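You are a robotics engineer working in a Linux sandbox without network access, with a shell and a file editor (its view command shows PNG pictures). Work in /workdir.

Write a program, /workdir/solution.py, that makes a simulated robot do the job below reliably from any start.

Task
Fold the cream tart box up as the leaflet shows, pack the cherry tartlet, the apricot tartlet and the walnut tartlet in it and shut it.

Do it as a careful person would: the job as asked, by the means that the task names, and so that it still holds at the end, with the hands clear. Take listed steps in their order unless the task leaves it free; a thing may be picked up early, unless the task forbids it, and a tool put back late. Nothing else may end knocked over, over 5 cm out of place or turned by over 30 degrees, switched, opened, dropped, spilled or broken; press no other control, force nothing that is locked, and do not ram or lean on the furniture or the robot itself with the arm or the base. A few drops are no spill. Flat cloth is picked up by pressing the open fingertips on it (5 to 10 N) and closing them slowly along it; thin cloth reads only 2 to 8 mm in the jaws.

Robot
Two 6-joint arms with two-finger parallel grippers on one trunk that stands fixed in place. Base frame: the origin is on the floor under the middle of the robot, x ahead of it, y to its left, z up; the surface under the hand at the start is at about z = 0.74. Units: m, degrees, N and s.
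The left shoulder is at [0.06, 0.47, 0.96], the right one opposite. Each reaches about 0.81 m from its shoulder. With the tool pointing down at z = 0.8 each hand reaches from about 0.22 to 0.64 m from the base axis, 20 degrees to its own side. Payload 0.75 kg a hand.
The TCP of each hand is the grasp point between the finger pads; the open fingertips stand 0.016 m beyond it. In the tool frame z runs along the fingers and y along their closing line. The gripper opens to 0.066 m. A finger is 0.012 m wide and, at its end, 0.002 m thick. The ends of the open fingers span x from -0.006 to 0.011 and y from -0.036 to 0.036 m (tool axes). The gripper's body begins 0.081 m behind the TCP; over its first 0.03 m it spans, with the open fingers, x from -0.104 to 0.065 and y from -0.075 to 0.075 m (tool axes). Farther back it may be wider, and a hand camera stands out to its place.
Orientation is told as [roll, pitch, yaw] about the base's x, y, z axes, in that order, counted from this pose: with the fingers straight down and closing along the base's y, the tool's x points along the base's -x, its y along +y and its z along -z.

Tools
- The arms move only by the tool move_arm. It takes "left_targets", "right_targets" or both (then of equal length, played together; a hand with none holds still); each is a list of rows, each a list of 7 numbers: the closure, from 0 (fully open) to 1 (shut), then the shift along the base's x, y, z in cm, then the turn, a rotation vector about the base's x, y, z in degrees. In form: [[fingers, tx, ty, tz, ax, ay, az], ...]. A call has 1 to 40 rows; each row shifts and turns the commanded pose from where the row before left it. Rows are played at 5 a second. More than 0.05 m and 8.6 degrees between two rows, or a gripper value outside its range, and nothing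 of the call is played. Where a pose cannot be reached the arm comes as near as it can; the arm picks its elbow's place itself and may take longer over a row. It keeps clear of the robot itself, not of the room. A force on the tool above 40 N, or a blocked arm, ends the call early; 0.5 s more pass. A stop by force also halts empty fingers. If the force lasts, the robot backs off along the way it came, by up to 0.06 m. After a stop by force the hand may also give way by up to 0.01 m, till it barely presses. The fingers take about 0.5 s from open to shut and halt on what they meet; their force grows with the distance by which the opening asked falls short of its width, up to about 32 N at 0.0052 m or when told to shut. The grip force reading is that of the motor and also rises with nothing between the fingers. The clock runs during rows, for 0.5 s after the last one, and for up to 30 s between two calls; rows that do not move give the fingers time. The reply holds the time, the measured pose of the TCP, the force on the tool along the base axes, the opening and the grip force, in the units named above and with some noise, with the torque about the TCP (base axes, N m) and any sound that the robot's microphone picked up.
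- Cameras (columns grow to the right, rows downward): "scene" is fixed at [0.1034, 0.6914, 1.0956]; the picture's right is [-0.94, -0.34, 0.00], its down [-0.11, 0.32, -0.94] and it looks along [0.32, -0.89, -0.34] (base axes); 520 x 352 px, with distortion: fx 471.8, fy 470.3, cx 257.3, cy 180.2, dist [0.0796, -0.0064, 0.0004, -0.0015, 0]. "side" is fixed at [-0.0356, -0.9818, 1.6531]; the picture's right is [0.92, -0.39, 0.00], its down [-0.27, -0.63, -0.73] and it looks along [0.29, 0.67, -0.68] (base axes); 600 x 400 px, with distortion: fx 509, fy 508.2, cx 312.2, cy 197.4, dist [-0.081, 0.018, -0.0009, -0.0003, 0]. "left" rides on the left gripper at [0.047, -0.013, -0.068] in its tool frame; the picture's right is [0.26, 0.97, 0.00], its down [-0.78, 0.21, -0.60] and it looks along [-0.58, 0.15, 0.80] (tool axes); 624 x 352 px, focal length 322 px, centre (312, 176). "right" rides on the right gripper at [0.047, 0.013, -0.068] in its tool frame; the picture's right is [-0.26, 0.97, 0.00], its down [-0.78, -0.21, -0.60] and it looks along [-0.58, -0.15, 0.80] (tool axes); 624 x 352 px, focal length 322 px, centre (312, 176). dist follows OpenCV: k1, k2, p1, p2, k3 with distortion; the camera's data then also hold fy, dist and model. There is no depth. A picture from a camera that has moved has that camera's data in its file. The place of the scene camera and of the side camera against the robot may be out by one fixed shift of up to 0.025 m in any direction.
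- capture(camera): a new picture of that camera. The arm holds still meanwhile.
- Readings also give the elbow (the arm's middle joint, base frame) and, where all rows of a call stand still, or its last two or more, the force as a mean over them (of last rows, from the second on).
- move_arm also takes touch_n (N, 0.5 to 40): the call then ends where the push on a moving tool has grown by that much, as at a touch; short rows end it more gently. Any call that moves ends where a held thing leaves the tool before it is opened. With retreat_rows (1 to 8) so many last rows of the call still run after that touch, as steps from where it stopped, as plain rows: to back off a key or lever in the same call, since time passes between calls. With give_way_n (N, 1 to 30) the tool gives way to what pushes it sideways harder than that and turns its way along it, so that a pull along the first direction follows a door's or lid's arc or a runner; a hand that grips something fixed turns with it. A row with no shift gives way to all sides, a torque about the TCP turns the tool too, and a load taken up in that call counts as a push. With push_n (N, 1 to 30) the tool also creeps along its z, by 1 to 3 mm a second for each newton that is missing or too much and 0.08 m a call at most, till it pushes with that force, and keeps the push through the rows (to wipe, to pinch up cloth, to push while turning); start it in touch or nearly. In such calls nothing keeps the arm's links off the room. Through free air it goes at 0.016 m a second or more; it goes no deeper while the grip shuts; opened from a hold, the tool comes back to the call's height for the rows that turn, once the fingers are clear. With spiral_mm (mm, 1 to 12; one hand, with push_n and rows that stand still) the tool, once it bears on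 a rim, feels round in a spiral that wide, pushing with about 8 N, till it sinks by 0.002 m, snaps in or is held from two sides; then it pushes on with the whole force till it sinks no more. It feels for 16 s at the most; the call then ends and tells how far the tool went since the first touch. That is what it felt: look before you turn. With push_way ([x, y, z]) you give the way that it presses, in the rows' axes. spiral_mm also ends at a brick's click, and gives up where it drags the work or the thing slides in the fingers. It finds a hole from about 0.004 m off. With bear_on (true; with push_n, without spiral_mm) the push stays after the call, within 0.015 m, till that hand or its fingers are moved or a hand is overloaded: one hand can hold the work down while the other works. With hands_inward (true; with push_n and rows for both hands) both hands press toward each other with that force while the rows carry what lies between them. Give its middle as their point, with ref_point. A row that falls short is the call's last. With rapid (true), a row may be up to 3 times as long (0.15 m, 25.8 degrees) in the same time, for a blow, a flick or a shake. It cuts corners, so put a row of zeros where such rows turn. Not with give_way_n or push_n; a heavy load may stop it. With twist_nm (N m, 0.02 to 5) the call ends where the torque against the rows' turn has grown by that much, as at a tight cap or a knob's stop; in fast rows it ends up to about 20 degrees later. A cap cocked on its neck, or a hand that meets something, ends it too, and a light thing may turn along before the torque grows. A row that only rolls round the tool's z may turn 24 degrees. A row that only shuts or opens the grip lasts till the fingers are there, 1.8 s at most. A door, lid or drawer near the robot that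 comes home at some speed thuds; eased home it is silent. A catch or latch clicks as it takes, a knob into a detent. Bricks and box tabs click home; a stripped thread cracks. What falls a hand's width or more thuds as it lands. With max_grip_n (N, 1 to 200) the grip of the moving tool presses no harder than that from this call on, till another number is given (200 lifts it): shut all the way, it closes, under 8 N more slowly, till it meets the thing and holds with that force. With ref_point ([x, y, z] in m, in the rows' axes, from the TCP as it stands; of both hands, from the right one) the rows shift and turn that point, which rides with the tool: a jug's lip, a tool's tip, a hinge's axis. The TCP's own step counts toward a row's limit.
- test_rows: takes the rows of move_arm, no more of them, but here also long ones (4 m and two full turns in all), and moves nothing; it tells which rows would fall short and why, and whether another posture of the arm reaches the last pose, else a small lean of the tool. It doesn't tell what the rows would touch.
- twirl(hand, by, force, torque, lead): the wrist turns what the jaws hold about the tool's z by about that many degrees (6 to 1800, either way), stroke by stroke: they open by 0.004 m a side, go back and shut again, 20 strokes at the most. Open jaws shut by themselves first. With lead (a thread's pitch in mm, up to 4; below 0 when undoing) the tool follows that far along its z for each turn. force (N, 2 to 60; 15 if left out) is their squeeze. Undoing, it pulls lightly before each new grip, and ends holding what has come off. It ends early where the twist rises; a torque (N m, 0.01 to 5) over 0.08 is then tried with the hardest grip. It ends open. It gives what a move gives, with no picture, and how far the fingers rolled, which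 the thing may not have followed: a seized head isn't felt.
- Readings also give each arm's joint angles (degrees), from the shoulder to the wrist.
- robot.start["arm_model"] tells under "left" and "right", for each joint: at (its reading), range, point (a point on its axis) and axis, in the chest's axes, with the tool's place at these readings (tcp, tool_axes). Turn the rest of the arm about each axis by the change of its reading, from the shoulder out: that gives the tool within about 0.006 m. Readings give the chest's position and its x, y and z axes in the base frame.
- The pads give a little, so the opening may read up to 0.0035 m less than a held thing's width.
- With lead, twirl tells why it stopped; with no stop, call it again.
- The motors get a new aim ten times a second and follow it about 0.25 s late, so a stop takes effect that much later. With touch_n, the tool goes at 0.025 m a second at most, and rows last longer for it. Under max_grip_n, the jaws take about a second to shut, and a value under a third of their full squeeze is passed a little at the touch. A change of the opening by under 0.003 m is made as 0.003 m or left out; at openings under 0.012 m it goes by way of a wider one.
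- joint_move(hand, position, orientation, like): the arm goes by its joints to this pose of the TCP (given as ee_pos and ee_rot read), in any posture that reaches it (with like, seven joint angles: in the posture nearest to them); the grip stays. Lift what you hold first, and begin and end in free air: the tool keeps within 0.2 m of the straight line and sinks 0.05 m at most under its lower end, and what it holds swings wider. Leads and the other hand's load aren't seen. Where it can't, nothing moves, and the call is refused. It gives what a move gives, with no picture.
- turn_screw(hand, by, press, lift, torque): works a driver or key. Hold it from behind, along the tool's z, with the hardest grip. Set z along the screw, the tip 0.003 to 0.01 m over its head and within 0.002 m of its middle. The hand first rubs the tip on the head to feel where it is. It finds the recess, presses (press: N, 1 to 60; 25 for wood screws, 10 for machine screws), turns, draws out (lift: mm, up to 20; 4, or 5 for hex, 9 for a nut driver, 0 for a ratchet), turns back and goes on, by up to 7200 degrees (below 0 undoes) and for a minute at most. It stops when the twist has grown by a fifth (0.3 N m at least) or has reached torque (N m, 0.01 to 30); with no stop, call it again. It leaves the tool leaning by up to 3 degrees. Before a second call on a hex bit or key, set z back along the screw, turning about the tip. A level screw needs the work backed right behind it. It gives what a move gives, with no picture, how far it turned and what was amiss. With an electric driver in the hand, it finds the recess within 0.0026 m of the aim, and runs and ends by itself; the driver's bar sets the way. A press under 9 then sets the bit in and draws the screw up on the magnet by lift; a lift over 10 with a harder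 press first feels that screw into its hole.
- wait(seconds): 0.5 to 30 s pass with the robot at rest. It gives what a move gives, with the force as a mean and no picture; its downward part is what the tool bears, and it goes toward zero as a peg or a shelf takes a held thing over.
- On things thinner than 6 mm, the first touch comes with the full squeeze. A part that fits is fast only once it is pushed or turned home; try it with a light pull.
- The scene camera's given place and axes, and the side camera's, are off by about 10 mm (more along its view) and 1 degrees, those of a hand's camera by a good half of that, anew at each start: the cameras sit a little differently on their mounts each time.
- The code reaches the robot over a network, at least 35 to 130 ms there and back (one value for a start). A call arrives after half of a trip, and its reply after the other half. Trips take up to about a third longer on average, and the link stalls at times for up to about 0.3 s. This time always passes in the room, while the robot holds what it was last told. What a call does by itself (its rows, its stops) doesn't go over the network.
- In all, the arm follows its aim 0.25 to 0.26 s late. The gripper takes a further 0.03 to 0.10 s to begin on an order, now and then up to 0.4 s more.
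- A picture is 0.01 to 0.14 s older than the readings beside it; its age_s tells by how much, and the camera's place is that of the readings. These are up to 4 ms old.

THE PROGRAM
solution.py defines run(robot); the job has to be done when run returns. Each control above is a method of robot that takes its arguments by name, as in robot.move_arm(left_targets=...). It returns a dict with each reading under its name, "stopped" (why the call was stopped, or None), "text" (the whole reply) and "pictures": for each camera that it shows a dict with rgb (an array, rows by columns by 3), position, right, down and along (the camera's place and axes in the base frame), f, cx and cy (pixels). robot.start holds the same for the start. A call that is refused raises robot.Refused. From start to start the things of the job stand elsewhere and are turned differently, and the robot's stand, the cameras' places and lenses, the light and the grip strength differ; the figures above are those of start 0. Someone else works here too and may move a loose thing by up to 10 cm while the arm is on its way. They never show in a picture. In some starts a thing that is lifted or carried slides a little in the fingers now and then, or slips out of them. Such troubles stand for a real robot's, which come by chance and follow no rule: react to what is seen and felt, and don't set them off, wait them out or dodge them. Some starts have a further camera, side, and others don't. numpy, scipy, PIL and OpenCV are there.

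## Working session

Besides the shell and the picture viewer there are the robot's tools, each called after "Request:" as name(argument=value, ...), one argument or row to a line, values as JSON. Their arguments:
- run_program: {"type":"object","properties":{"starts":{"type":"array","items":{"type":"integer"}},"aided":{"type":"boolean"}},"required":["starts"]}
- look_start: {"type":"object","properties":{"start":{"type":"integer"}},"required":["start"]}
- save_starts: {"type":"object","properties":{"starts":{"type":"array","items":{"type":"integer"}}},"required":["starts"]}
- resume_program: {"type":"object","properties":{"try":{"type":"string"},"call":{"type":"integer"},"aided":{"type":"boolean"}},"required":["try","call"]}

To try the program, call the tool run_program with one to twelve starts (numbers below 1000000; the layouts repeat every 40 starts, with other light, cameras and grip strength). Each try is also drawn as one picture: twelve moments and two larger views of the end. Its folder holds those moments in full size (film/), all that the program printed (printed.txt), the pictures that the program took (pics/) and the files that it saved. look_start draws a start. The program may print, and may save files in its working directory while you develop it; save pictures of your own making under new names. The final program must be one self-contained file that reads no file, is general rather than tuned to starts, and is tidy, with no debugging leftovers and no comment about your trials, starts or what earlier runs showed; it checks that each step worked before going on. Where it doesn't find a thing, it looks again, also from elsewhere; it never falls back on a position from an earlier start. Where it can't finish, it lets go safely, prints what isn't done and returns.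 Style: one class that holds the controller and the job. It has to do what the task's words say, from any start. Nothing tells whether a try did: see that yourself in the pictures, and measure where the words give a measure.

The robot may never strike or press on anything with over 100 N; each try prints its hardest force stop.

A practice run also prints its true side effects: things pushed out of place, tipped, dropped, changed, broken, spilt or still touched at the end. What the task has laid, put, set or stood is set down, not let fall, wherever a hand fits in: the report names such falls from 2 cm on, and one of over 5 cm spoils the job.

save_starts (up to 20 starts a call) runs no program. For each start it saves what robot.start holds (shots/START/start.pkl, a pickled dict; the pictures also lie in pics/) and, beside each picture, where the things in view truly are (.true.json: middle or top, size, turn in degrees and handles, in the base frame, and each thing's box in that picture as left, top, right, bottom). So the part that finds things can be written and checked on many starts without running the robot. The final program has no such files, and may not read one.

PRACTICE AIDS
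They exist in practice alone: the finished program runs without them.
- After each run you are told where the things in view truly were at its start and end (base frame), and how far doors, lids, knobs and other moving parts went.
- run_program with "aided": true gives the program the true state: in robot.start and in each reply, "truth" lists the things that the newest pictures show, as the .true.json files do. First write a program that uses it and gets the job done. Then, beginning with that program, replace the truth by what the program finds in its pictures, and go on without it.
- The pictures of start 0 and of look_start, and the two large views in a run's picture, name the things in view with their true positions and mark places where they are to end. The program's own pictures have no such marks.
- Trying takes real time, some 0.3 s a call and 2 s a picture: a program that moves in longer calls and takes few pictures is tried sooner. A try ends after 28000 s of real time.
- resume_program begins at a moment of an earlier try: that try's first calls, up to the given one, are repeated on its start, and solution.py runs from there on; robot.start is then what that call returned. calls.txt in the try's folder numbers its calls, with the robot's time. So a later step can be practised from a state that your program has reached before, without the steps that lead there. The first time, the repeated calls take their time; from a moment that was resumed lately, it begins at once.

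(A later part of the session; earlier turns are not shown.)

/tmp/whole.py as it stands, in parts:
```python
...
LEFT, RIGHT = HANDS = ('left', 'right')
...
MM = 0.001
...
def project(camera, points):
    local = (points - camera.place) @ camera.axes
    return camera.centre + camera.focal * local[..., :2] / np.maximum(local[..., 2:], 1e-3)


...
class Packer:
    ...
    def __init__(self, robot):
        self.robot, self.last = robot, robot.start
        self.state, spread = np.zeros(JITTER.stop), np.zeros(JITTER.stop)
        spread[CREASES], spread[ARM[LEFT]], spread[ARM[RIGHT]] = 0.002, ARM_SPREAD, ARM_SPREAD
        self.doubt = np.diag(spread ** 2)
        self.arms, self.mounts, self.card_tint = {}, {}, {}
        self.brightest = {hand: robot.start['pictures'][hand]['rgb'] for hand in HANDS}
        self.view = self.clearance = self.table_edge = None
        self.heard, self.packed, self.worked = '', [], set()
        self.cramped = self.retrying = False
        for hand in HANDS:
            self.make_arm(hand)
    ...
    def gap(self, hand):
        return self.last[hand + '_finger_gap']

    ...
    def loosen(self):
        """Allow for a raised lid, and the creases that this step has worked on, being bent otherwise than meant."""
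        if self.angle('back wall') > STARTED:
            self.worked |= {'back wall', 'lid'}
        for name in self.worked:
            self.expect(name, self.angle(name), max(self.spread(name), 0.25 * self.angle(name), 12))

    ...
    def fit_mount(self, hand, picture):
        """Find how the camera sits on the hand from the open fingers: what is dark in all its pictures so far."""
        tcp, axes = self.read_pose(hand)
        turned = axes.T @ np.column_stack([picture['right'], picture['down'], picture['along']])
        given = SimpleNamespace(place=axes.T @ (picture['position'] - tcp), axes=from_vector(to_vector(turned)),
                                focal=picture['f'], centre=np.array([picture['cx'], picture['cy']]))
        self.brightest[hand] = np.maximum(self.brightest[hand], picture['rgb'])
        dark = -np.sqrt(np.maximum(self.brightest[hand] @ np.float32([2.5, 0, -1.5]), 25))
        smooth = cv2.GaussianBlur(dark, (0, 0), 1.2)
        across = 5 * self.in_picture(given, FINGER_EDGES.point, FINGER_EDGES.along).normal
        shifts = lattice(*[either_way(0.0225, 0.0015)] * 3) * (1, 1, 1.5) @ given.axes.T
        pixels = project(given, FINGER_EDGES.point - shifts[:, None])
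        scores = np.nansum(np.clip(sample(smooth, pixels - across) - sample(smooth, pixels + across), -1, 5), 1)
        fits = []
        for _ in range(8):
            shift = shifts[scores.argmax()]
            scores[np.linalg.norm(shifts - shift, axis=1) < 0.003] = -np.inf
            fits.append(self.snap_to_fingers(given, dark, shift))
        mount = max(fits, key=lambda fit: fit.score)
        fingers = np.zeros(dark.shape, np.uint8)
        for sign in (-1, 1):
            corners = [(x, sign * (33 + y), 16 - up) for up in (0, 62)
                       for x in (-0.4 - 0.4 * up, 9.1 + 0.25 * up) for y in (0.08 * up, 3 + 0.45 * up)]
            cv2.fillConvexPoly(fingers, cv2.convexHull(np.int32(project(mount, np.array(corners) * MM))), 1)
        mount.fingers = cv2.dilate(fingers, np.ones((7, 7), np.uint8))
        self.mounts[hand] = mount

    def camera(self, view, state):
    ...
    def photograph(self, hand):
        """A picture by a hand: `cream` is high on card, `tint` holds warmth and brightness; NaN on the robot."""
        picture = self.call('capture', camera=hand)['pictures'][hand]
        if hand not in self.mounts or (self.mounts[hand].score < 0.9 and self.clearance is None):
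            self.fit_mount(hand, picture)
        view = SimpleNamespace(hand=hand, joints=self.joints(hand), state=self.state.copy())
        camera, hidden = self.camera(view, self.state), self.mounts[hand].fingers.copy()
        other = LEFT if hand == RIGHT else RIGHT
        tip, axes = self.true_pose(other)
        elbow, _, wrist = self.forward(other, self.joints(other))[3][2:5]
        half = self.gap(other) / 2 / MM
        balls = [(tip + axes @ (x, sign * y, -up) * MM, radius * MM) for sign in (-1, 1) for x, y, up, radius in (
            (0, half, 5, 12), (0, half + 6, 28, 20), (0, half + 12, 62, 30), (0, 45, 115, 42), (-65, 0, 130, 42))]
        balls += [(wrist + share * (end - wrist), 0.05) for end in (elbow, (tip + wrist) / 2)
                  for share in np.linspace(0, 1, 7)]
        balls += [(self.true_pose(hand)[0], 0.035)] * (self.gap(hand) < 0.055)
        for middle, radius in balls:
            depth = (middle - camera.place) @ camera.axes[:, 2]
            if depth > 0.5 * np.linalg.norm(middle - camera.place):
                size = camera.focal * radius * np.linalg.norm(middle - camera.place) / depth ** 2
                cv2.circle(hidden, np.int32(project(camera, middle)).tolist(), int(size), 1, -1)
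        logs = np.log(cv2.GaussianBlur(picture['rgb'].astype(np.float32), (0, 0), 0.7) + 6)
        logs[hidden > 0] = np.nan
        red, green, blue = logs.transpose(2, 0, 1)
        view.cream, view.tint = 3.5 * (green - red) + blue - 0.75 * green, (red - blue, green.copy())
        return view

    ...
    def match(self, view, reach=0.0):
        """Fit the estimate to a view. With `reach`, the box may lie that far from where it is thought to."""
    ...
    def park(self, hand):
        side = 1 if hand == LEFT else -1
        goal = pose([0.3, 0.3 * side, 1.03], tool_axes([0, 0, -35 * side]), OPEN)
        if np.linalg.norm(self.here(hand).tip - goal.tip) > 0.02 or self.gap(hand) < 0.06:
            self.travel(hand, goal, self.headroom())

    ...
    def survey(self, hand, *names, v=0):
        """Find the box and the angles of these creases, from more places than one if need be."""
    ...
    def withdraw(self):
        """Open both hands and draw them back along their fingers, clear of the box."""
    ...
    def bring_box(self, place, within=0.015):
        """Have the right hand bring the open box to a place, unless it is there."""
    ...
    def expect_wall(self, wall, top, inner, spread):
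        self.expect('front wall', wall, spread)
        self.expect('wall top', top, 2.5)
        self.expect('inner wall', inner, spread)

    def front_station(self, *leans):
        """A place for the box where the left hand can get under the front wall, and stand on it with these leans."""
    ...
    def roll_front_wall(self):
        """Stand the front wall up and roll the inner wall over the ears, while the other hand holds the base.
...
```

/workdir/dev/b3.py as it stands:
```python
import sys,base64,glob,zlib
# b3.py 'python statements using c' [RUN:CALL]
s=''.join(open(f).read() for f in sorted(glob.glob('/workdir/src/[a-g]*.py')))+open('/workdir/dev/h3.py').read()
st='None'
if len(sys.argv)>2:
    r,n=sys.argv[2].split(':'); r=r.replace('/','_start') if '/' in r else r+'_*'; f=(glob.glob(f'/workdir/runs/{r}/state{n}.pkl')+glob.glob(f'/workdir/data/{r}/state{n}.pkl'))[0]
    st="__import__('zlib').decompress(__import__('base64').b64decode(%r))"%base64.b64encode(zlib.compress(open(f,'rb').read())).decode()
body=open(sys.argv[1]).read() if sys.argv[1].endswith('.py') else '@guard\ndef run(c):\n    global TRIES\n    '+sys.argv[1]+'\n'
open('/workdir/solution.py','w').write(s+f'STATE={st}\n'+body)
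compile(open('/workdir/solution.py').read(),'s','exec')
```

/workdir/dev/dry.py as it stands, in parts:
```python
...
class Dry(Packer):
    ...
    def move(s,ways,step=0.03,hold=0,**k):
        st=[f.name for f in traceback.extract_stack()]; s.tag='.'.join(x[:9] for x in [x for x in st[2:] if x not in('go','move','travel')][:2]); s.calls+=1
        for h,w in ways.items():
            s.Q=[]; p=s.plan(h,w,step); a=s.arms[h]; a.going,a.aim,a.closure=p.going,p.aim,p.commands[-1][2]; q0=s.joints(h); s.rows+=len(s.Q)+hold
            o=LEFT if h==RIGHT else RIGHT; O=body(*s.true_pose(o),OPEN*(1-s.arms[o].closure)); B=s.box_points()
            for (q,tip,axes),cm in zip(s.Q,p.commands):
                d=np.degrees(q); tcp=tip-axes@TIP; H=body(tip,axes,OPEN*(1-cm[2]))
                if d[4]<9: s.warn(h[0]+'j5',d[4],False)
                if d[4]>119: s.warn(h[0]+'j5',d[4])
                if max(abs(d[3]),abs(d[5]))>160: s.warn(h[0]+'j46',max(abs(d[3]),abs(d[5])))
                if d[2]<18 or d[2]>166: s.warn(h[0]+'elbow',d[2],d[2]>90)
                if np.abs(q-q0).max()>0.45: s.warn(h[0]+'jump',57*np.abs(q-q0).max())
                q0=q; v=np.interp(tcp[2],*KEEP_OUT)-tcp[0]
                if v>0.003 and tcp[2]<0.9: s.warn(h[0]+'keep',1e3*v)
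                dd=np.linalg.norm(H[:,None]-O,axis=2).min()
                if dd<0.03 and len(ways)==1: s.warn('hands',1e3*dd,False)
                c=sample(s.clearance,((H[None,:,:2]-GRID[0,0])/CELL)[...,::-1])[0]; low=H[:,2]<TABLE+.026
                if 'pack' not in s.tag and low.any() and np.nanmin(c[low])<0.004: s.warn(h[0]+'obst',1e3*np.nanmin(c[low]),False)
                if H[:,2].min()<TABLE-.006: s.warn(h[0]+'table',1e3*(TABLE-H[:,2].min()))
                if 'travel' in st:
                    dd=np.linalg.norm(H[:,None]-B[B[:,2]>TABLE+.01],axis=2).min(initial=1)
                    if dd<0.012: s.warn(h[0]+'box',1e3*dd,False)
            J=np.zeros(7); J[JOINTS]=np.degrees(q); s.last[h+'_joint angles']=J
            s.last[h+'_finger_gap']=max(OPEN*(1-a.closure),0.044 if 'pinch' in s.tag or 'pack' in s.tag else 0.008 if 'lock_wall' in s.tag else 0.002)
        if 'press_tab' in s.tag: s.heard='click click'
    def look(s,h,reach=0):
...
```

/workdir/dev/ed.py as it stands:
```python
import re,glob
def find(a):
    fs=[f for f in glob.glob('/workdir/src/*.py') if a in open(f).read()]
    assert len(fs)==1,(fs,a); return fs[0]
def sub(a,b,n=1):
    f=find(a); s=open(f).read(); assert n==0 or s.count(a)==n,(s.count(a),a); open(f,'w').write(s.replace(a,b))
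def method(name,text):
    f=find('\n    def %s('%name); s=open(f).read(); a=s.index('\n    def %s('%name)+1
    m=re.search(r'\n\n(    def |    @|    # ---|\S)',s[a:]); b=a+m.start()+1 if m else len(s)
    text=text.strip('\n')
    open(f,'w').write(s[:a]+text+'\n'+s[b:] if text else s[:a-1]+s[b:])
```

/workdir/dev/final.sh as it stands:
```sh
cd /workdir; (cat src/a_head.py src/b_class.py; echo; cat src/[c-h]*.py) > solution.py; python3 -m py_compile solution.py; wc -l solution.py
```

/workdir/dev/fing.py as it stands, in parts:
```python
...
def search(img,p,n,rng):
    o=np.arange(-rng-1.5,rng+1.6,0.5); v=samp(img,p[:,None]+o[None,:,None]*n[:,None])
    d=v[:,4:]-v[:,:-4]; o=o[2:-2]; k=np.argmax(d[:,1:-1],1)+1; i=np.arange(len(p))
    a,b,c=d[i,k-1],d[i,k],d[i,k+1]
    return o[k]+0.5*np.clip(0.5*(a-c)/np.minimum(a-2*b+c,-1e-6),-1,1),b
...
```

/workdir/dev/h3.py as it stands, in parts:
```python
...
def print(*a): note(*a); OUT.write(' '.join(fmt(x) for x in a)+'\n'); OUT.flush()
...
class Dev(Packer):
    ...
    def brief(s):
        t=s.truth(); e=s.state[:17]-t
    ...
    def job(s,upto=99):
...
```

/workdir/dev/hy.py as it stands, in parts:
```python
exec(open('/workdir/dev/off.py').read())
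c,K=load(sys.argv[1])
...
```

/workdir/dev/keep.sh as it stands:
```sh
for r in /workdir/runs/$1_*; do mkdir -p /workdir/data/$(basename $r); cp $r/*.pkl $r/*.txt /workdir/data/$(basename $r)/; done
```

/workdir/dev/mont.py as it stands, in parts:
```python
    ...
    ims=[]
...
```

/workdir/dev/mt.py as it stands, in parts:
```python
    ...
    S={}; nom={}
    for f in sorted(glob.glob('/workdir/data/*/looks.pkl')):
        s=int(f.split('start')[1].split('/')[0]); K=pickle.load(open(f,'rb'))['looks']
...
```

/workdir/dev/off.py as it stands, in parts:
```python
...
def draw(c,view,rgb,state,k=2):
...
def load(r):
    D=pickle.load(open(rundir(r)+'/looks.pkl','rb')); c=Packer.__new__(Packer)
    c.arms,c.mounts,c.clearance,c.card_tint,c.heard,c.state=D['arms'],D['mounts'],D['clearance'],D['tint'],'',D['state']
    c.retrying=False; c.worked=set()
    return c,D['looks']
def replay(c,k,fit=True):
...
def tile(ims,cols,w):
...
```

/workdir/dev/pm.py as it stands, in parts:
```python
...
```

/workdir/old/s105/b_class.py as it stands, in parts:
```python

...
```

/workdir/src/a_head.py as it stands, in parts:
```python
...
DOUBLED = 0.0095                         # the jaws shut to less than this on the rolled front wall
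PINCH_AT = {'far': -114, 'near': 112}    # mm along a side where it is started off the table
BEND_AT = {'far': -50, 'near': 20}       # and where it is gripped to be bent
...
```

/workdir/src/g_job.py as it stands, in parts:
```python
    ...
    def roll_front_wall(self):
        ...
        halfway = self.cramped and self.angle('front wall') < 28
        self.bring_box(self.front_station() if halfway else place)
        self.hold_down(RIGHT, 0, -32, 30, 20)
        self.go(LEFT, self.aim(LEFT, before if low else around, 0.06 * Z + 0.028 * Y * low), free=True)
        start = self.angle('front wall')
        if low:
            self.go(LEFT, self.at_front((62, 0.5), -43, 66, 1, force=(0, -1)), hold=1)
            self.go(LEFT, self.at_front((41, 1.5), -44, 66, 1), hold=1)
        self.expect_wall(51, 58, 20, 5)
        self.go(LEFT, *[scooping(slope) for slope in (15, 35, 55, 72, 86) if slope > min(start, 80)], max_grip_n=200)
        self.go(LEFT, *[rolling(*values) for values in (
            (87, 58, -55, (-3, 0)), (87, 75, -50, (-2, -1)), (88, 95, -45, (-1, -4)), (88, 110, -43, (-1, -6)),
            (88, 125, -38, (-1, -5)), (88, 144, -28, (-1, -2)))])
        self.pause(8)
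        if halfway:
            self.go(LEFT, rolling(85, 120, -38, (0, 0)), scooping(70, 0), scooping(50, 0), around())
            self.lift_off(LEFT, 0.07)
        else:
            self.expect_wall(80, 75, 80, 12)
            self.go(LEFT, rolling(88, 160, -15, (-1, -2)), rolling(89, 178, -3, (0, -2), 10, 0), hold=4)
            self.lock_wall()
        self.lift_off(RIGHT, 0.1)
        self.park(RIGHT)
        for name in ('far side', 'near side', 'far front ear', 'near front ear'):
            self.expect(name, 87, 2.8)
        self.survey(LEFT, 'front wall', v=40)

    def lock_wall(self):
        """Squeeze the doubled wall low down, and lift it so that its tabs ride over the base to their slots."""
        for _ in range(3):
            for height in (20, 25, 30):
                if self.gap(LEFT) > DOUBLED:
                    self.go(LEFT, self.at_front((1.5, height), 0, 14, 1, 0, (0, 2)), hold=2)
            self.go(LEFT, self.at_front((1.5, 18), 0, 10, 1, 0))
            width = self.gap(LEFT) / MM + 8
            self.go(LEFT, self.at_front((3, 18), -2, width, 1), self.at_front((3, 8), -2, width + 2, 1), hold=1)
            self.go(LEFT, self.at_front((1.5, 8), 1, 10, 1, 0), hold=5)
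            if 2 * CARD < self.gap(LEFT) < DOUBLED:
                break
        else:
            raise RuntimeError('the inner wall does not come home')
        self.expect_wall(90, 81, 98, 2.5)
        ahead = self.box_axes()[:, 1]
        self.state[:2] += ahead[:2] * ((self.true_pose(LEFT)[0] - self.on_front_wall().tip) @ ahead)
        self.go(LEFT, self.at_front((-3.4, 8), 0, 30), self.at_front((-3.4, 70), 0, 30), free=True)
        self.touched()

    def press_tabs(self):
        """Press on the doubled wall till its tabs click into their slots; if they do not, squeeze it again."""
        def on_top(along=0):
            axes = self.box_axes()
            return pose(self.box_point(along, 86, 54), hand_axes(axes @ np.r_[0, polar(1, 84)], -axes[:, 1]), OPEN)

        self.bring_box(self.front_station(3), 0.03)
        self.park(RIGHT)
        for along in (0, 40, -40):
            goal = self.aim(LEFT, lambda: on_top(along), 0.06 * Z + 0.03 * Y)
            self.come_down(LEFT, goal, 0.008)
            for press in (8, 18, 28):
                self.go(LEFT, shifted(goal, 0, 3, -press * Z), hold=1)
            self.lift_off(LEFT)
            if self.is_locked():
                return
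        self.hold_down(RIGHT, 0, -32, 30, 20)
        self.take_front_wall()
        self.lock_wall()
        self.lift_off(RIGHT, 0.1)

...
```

```bash
cd /workdir; grep -h "lift_off l.*FW=\(4\|5\)" data/*/full.txt | sed 's/.*|//' | head; cat > /tmp/e.py <<'E'
from ed import *
sub('''PINCH_AT = {''','''ROLLED, SPRUNG = (90, 81, 98), (50, 60, 28)    # its three creases when it is rolled, and when it springs open again
PINCH_AT = {''')
sub("self.expect_wall(51, 58, 20, 5)","self.expect_wall(*SPRUNG, 6)")
sub("            self.expect_wall(80, 75, 80, 12)\n","")
sub("self.expect_wall(90, 81, 98, 2.5)","self.expect_wall(*ROLLED, 2.5)")
sub('''    def press_tabs(self):
''','''    def has_sprung(self):
        """Look whether the rolled wall has sprung open again."""
        def fit(angles, spread):
            self.expect_wall(*angles, spread)
            return self.match(self.view).score

        self.park(LEFT)
        self.survey(RIGHT, v=70)
        return fit(SPRUNG, 12) > fit(ROLLED, 2.5) + 10

    def press_tabs(self):
''')
sub('''        self.bring_box(self.front_station(3), 0.03)
        self.park(RIGHT)
''','''        if self.retrying and self.has_sprung():
            self.expect_wall(*SPRUNG, 12)
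            self.survey(RIGHT, 'front wall', v=70)
            self.roll_front_wall()
            return
        self.bring_box(self.front_station(3), 0.03)
        self.park(RIGHT)
''')
E
PYTHONPATH=dev python3 /tmp/e.py
cat > dev/q2.py <<'E'
@guard
def run(c):
    go=c.go; count=[0]
    def faulty(hand,*way,**kw):
        st=[f.name for f in traceback.extract_stack()]
        if st[-2]=='lock_wall':
            count[0]+=1
            if count[0]<3: raise RuntimeError('inj')
        go(hand,*way,**kw)
    c.go=faulty
    for i in range(2):
        c.worked=set(); c.retrying=i>0
        try: c.roll_front_wall()
        except RuntimeError as e: print(e)
        c.withdraw(); c.loosen(); c.survey(RIGHT,*c.worked); print(c.n,c.brief()); c.park(RIGHT)
    c.expect_wall(*ROLLED,2.5)
    c.job(8)
E
python3 dev/b3.py dev/q2.py 108/250:158
```

```text
 [3 0 0]  FW=40 WT=50 IW=17 
 [2 0 0]  FW=40 WT=49 IW=18 
```

Request:
resume_program(
  try="108_start250",
  call=158,
  aided=true,
)

```text
start 250: the program ran to its end; ended at 635 s after 97 calls; force stops 0; side effects: none; picture: runs/111_start250/film.png
truly, at the start (base frame, m): cream tart box middle [0.294, -0.063, 0.741], turned -166.0 degrees; cherry tartlet middle [0.354, 0.398, 0.754], turned -171.0 degrees; cream tart box inside top [0.294, -0.064, 0.743], turned -166.0 degrees; apricot tartlet middle [0.362, 0.316, 0.754], turned -131.0 degrees; walnut tartlet middle [0.371, 0.235, 0.754], turned -91.0 degrees; cream tart box front wall middle [0.266, 0.051, 0.741], turned to -0.0 degrees (shut 90.0, open 0.0); cream tart box wall top middle [0.26, 0.079, 0.741], turned to -0.0 degrees (shut 90.0, open 0.0); cream tart box inner wall middle [0.253, 0.106, 0.741], turned to 0.0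 degrees (shut 90.0, open 0.0); cream tart box left front ear middle [0.385, 0.08, 0.741], turned to -0.0 degrees (shut 90.0, open 0.0); cream tart box left side middle [0.413, -0.034, 0.741], turned to 0.0 degrees (shut 90.0, open 0.0); cream tart box right front ear middle [0.147, 0.023, 0.741], turned to -0.0 degrees (shut 90.0, open 0.0); cream tart box right side middle [0.174, -0.091, 0.741], turned to 0.0 degrees (shut 90.0, open 0.0); cream tart box back wall middle [0.321, -0.176, 0.741], turned to -0.0 degrees (shut 90.0, open 0.0); cream tart box left back ear middle [0.44, -0.147, 0.741], turned to 0.0 degrees (shut 90.0, open 0.0); cream tart box right back ear middle [0.202, -0.204, 0.741], turned to 0.0 degrees (shut 90.0, open 0.0); black baking tray middle [0.362, 0.316, 0.746], turned -171.0 degrees
truly, at the end (base frame, m): cream tart box middle [0.309, -0.118, 0.742], turned -179.0 degrees; cherry tartlet middle [0.354, 0.398, 0.754], turned -171.0 degrees; cream tart box inside top [0.309, -0.12, 0.743], turned -179.0 degrees; apricot tartlet middle [0.362, 0.316, 0.754], turned -131.0 degrees; walnut tartlet middle [0.371, 0.235, 0.754], turned -91.0 degrees; cream tart box wall top middle [0.307, -0.029, 0.792], turned to 84.2 degrees (shut 90.0, open 0.0); cream tart box inner wall middle [0.307, -0.033, 0.768], turned to 94.9 degrees (shut 90.0, open 0.0); cream tart box front wall middle [0.307, -0.026, 0.767], turned to 89.5 degrees (shut 90.0, open 0.0); cream tart box left front ear middle [0.375, -0.028, 0.767], turned to 89.6 degrees (shut 90.0, open 0.0); cream tart box right front ear middle [0.238, -0.031, 0.767], turned to 89.6 degrees (shut 90.0, open 0.0); cream tart box left side middle [0.407, -0.116, 0.767], turned to 88.9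 degrees (shut 90.0, open 0.0); cream tart box right side middle [0.211, -0.12, 0.767], turned to 88.9 degrees (shut 90.0, open 0.0); cream tart box left back ear middle [0.381, -0.206, 0.767], turned to 86.9 degrees (shut 90.0, open 0.0); cream tart box right back ear middle [0.241, -0.209, 0.767], turned to 86.6 degrees (shut 90.0, open 0.0); cream tart box back wall middle [0.312, -0.235, 0.742], turned to -0.0 degrees (shut 90.0, open 0.0); cream tart box lid middle [0.315, -0.346, 0.741], turned to 0.0 degrees (shut 90.0, open 0.0)
truly, parts that move: cream tart box front wall turns from 90 (shut) to 0 (open) degrees: -0 at the start, -0 to 90.5 on the way, 89.5 at the end; cream tart box wall top turns from 90 (shut) to 0 (open) degrees: -0 at the start, -0 to 96.2 on the way, 84.2 at the end; cream tart box inner wall turns from 90 (shut) to 0 (open) degrees: 0 at the start, 0 to 108.8 on the way, 94.9 at the end; cream tart box left front ear turns from 90 (shut) to 0 (open) degrees: -0 at the start, -0 to 99 on the way, 89.6 at the end; cream tart box left side turns from 90 (shut) to 0 (open) degrees: 0 at the start, 0 to 89.9 on the way, 88.9 at the end; cream tart box right front ear turns from 90 (shut) to 0 (open) degrees: -0 at the start, -0 to 100.5 on the way, 89.6 at the end; cream tart box right side turns from 90 (shut) to 0 (open) degrees: 0 at the start, 0 to 89.9 on the way, 88.9 at the end; cream tart box back wall turns from 90 (shut) to 0 (open) degrees: -0 at the start, -0.1 to -0 on the way, -0 at the end
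```

```bash
cd /workdir; sh dev/keep.sh 111; cut -c1-170 runs/111*/out.txt | grep -v 'held thing'
```

```text
inj
181 [309 -115 1] err[2 -2 -1] FW=51(+4) WT=60 IW=33
inj
209 [310 -117 1] err[1 -2 -1] FW=51(+3) WT=60 IW=37
S6 @210 t532 [310 -117 1] err[1 -2 -1] FW=51(+39) WT=60(+21) IW=37(+61)
S7 @210 t532 [310 -117 1] err[1 -2 -1] FW=51(+39) WT=60(+21) IW=37(+61)
212 LOOK l BAD 102/187 [1.6 -2.2 -0.6] FW+39~2 WT+21~2 IW+61~2
While trying to lock the tabs: the box is not as it was.
  ! 252  click, click 
S8 @255 t634 [309 -118 1] err[2 -4 0] FW=90 WT=84(-3) IW=95(+3) fs=89 ffe=90 ns=89 nfe=90
```

```bash
cd /workdir; cat > /tmp/g.py <<'E'
exec(open('/workdir/dev/off.py').read())
import re
rows=[]
for f in sorted(glob.glob('/workdir/data/*/looks.pkl')):
    r=f.split('/')[3]
    if r<'079': continue
    K=pickle.load(open(f,'rb'))['looks']; t=open(f.replace('looks.pkl','full.txt')).read()
    for k in K:
        if k['h']==LEFT and k['last']['left_finger_gap']<0.055:
            m=re.search(r'^%d LOOK l \w* (\d+)/(\d+)'%k['n'],t,re.M); rows.append((round(int(m[1])/max(int(m[2]),1),2),int(m[1]),int(m[2]),r,k['n']))
rows.sort(); print(len(rows),rows[:12],np.percentile([r[0] for r in rows],[25,50,75]),np.percentile([r[2] for r in rows],[0,25,50,75]))
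ims=[]
for row in rows[:6]:
    c,K=load(row[3].replace('_start','/')); k=[k for k in K if k['n']==row[4]][0]; replay(c,k,False); ims.append(draw(c,c.view,k['last']['pictures'][LEFT]['rgb'],k['post']))
tile(ims,3,624)
E
sed -i 's/    c.retrying=False; c.worked=set()/    c.retrying=False; c.worked=set()\n    for m in c.mounts.values(): m.score=1/' dev/off.py; python3 /tmp/g.py; grep -c . runs/105_start284/calls.txt; python3 dev/pm.py 105 284 310 372
```

```text
21 [(0.59, 20, 34, '108_start284', 318), (0.74, 20, 27, '108_start250', 323), (0.77, 27, 35, '093_start204', 313), (0.78, 21, 27, '090_start119', 267), (0.79, 37, 47, '108_start258', 369), (0.81, 21, 26, '108_start258', 343), (0.84, 21, 25, '090_start143', 274), (0.86, 18, 21, '090_start105', 272), (0.86, 32, 37, '093_start204', 333), (0.88, 15, 17, '108_start284', 338), (0.88, 30, 34, '108_start250', 341), (0.89, 32, 36, '108_start250', 306)] [0.81 0.88 0.96] [17. 27. 34. 37.]
410
73 73
```

View /workdir/v/a.png

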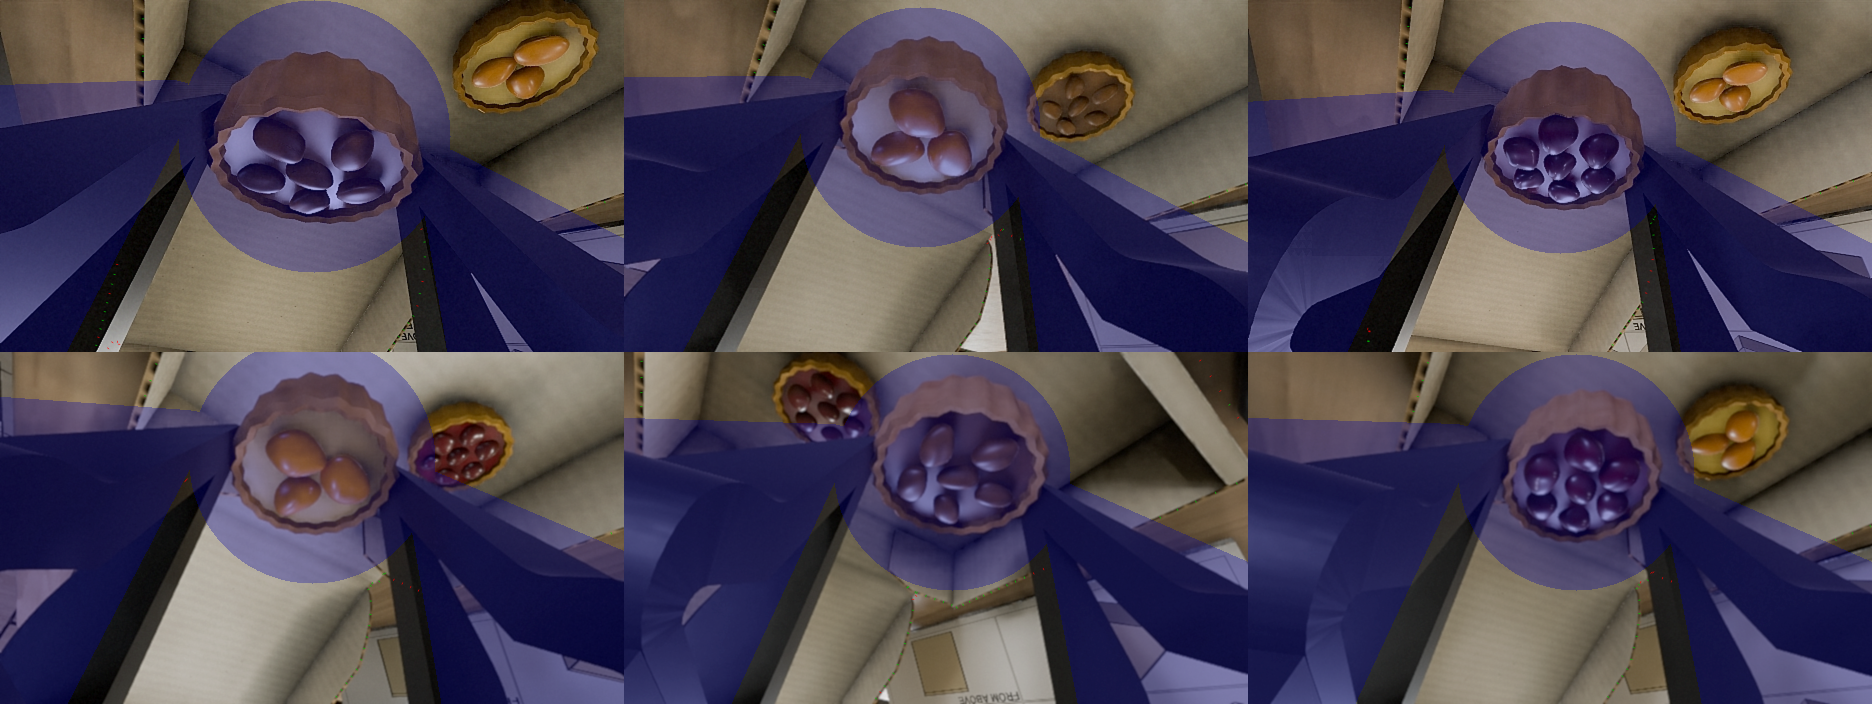

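View /tmp/pm.png

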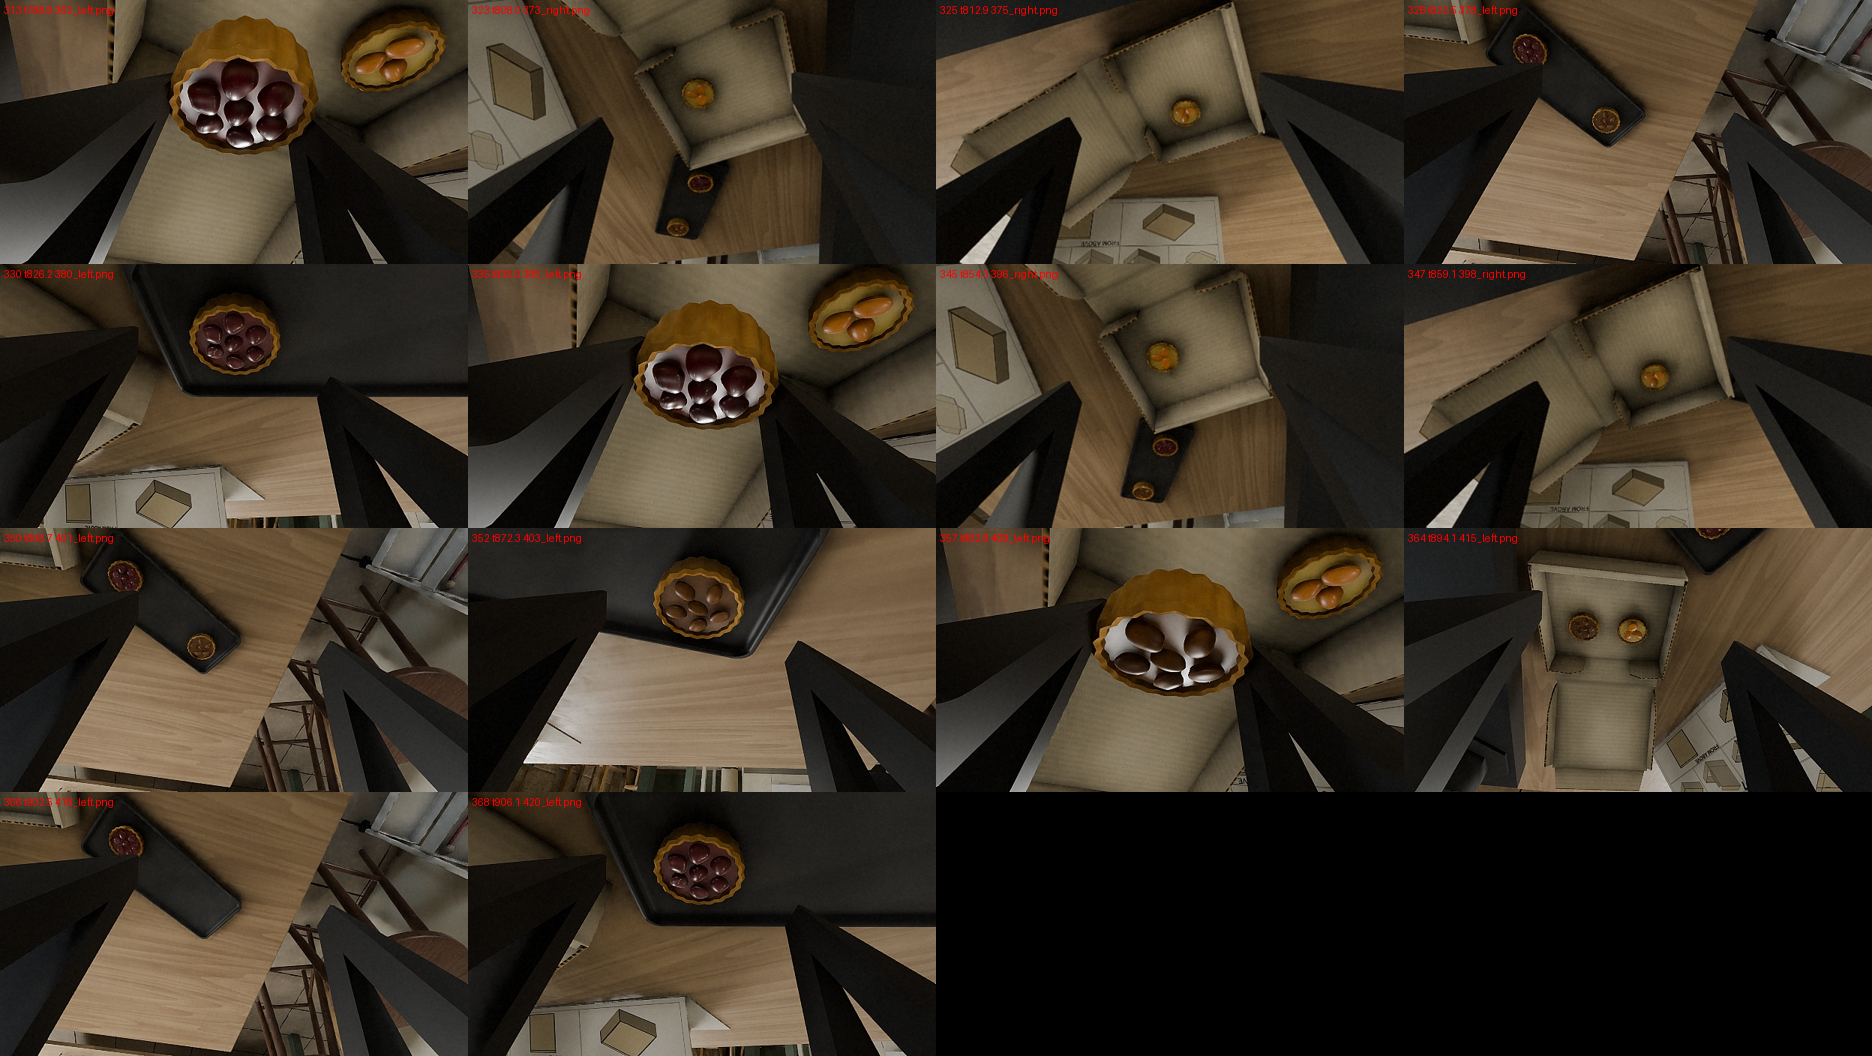

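```bash
cd /workdir; cat > /tmp/e.py <<'E'
from ed import *
sub('''        mount = max(fits, key=lambda fit: fit.score)
        fingers = np.zeros(dark.shape, np.uint8)
        for sign in (-1, 1):
            corners = [(x, sign * (33 + y), 16 - up) for up in (0, 62)
                       for x in (-0.4 - 0.4 * up, 9.1 + 0.25 * up) for y in (0.08 * up, 3 + 0.45 * up)]
            cv2.fillConvexPoly(fingers, cv2.convexHull(np.int32(project(mount, np.array(corners) * MM))), 1)
        mount.fingers = cv2.dilate(fingers, np.ones((7, 7), np.uint8))
        self.mounts[hand] = mount
''','''        self.mounts[hand] = max(fits, key=lambda fit: fit.score)

    def own_fingers(self, hand, shape):
        """The pixels of a hand's picture that its fingers cover."""
        fingers = np.zeros(shape, np.uint8)
        for sign in (-1, 1):
            corners = np.array([(x, sign * (self.gap(hand) / 2 / MM + y), 16 - up) for up in (0, 62)
                                for x in (-0.4 - 0.4 * up, 9.1 + 0.25 * up) for y in (0.08 * up, 3 + 0.45 * up)])
            cv2.fillConvexPoly(fingers, cv2.convexHull(np.int32(project(self.mounts[hand], corners * MM))), 1)
        return cv2.dilate(fingers, np.ones((7, 7), np.uint8))
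''')
sub("self.mounts[hand].fingers.copy()","self.own_fingers(hand, picture['rgb'].shape[:2])")
E
PYTHONPATH=dev python3 /tmp/e.py; cat > /tmp/g.py <<'E'
exec(open('/workdir/dev/off.py').read())
ims=[]
for r in '108/284 108/250 108/258 093/204 090/119 090/143 090/105'.split():
    c,K=load(r); c.heard='click click'; c.retrying=True
    for k in K:
        if k['h']==LEFT and k['last']['left_finger_gap']<0.055:
            ok=replay(c,k); f=c.view.fit; print(r,k['n'],ok,'%d/%d'%(f.found.sum(),f.sought.sum()),((f.state-k['state'])[:2]*1e3).round(),end='; ')
            ims.append(draw(c,c.view,k['last']['pictures'][LEFT]['rgb'],f.state))
tile(ims[:6],3,624)
E
python3 /tmp/g.py
```

```text
108/284 300 True 42/44 [-0.  2.]; 108/284 318 True 11/11 [0. 0.]; 108/284 338 True 18/18 [-0.  0.]; 108/250 306 True 33/37 [-0.  2.]; 108/250 323 True 18/18 [0. 0.]; 108/250 341 True 29/32 [0. 0.]; 108/258 326 True 37/37 [ 0. -0.]; 108/258 343 True 21/21 [-0.  0.]; 108/258 369 True 39/47 [0. 0.]; 093/204 298 True 49/51 [-2.  1.]; 093/204 313 True 19/19 [0. 0.]; 093/204 333 True 34/37 [ 0. -0.]; 090/119 251 True 30/30 [ 1. -0.]; 090/119 267 True 21/21 [ 0. -0.]; 090/119 286 True 48/49 [ 0. -0.]; 090/143 258 True 28/28 [1. 1.]; 090/143 274 True 19/20 [ 0. -0.]; 090/143 292 True 34/36 [ 0. -0.]; 090/105 257 True 28/28 [1. 0.]; 090/105 272 True 21/21 [0. 0.]; 090/105 290 True 26/26 [ 0. -1.]; 
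```

View /workdir/v/a.png

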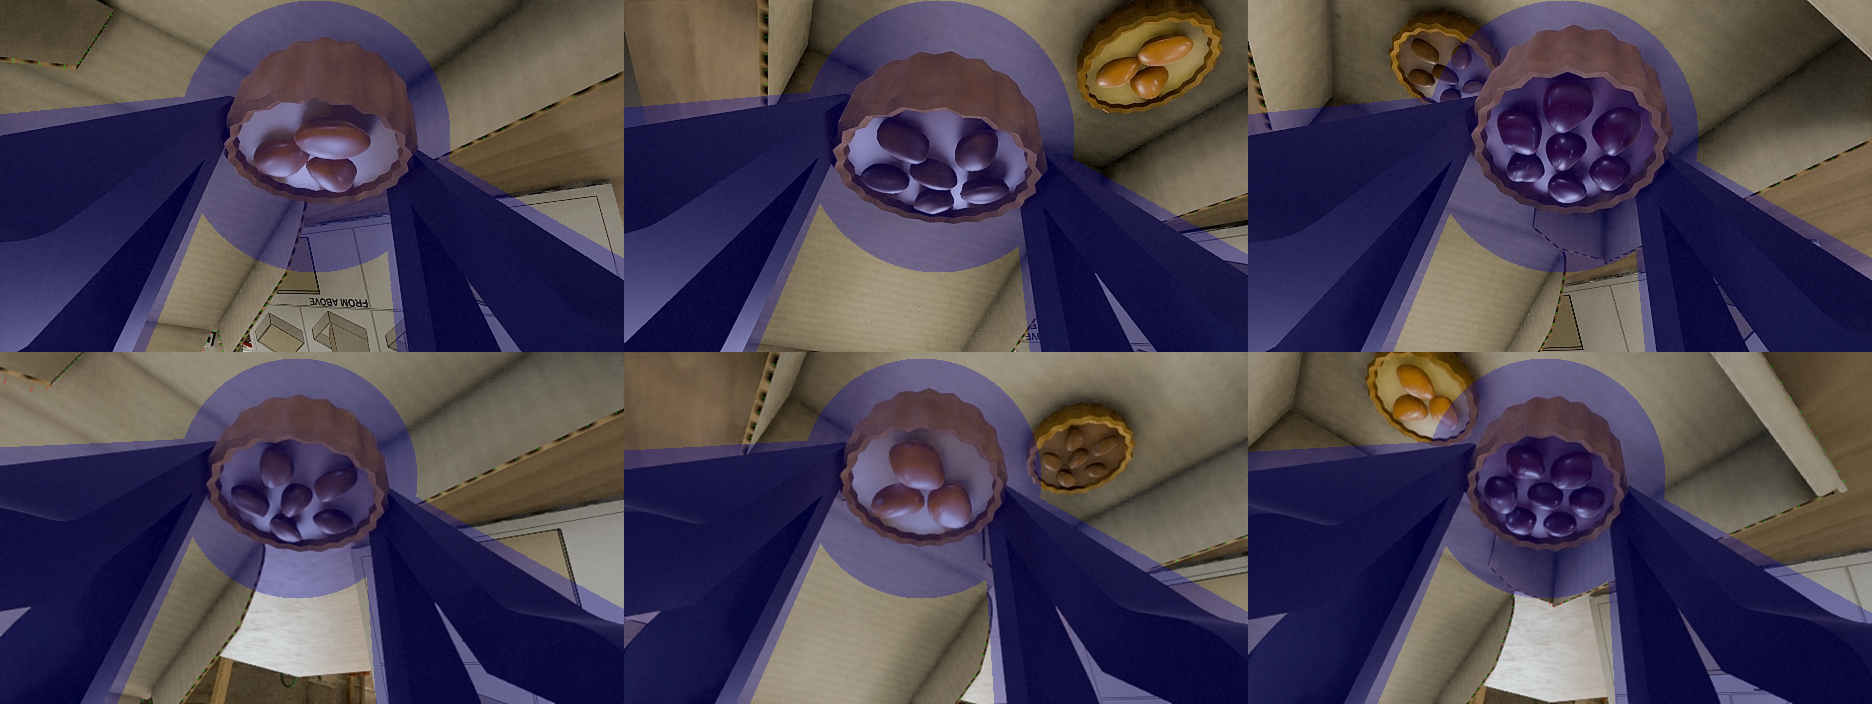

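```bash
cd /workdir; cat data/0[89]*/full.txt data/1*/full.txt | grep -o 'LOOK . [A-Z]* [0-9]*/[0-9]*' | awk '{split($NF,a,"/"); if (a[2]<20 && a[2]-a[1]>3) print}' | sort | uniq -c | head -20; sh dev/final.sh; awk 'length>120' solution.py; cp solution.py old/final112.py; rm -rf old/s112; cp -r src old/s112
```

```text
      1 LOOK l  0/11
1656 solution.py
```

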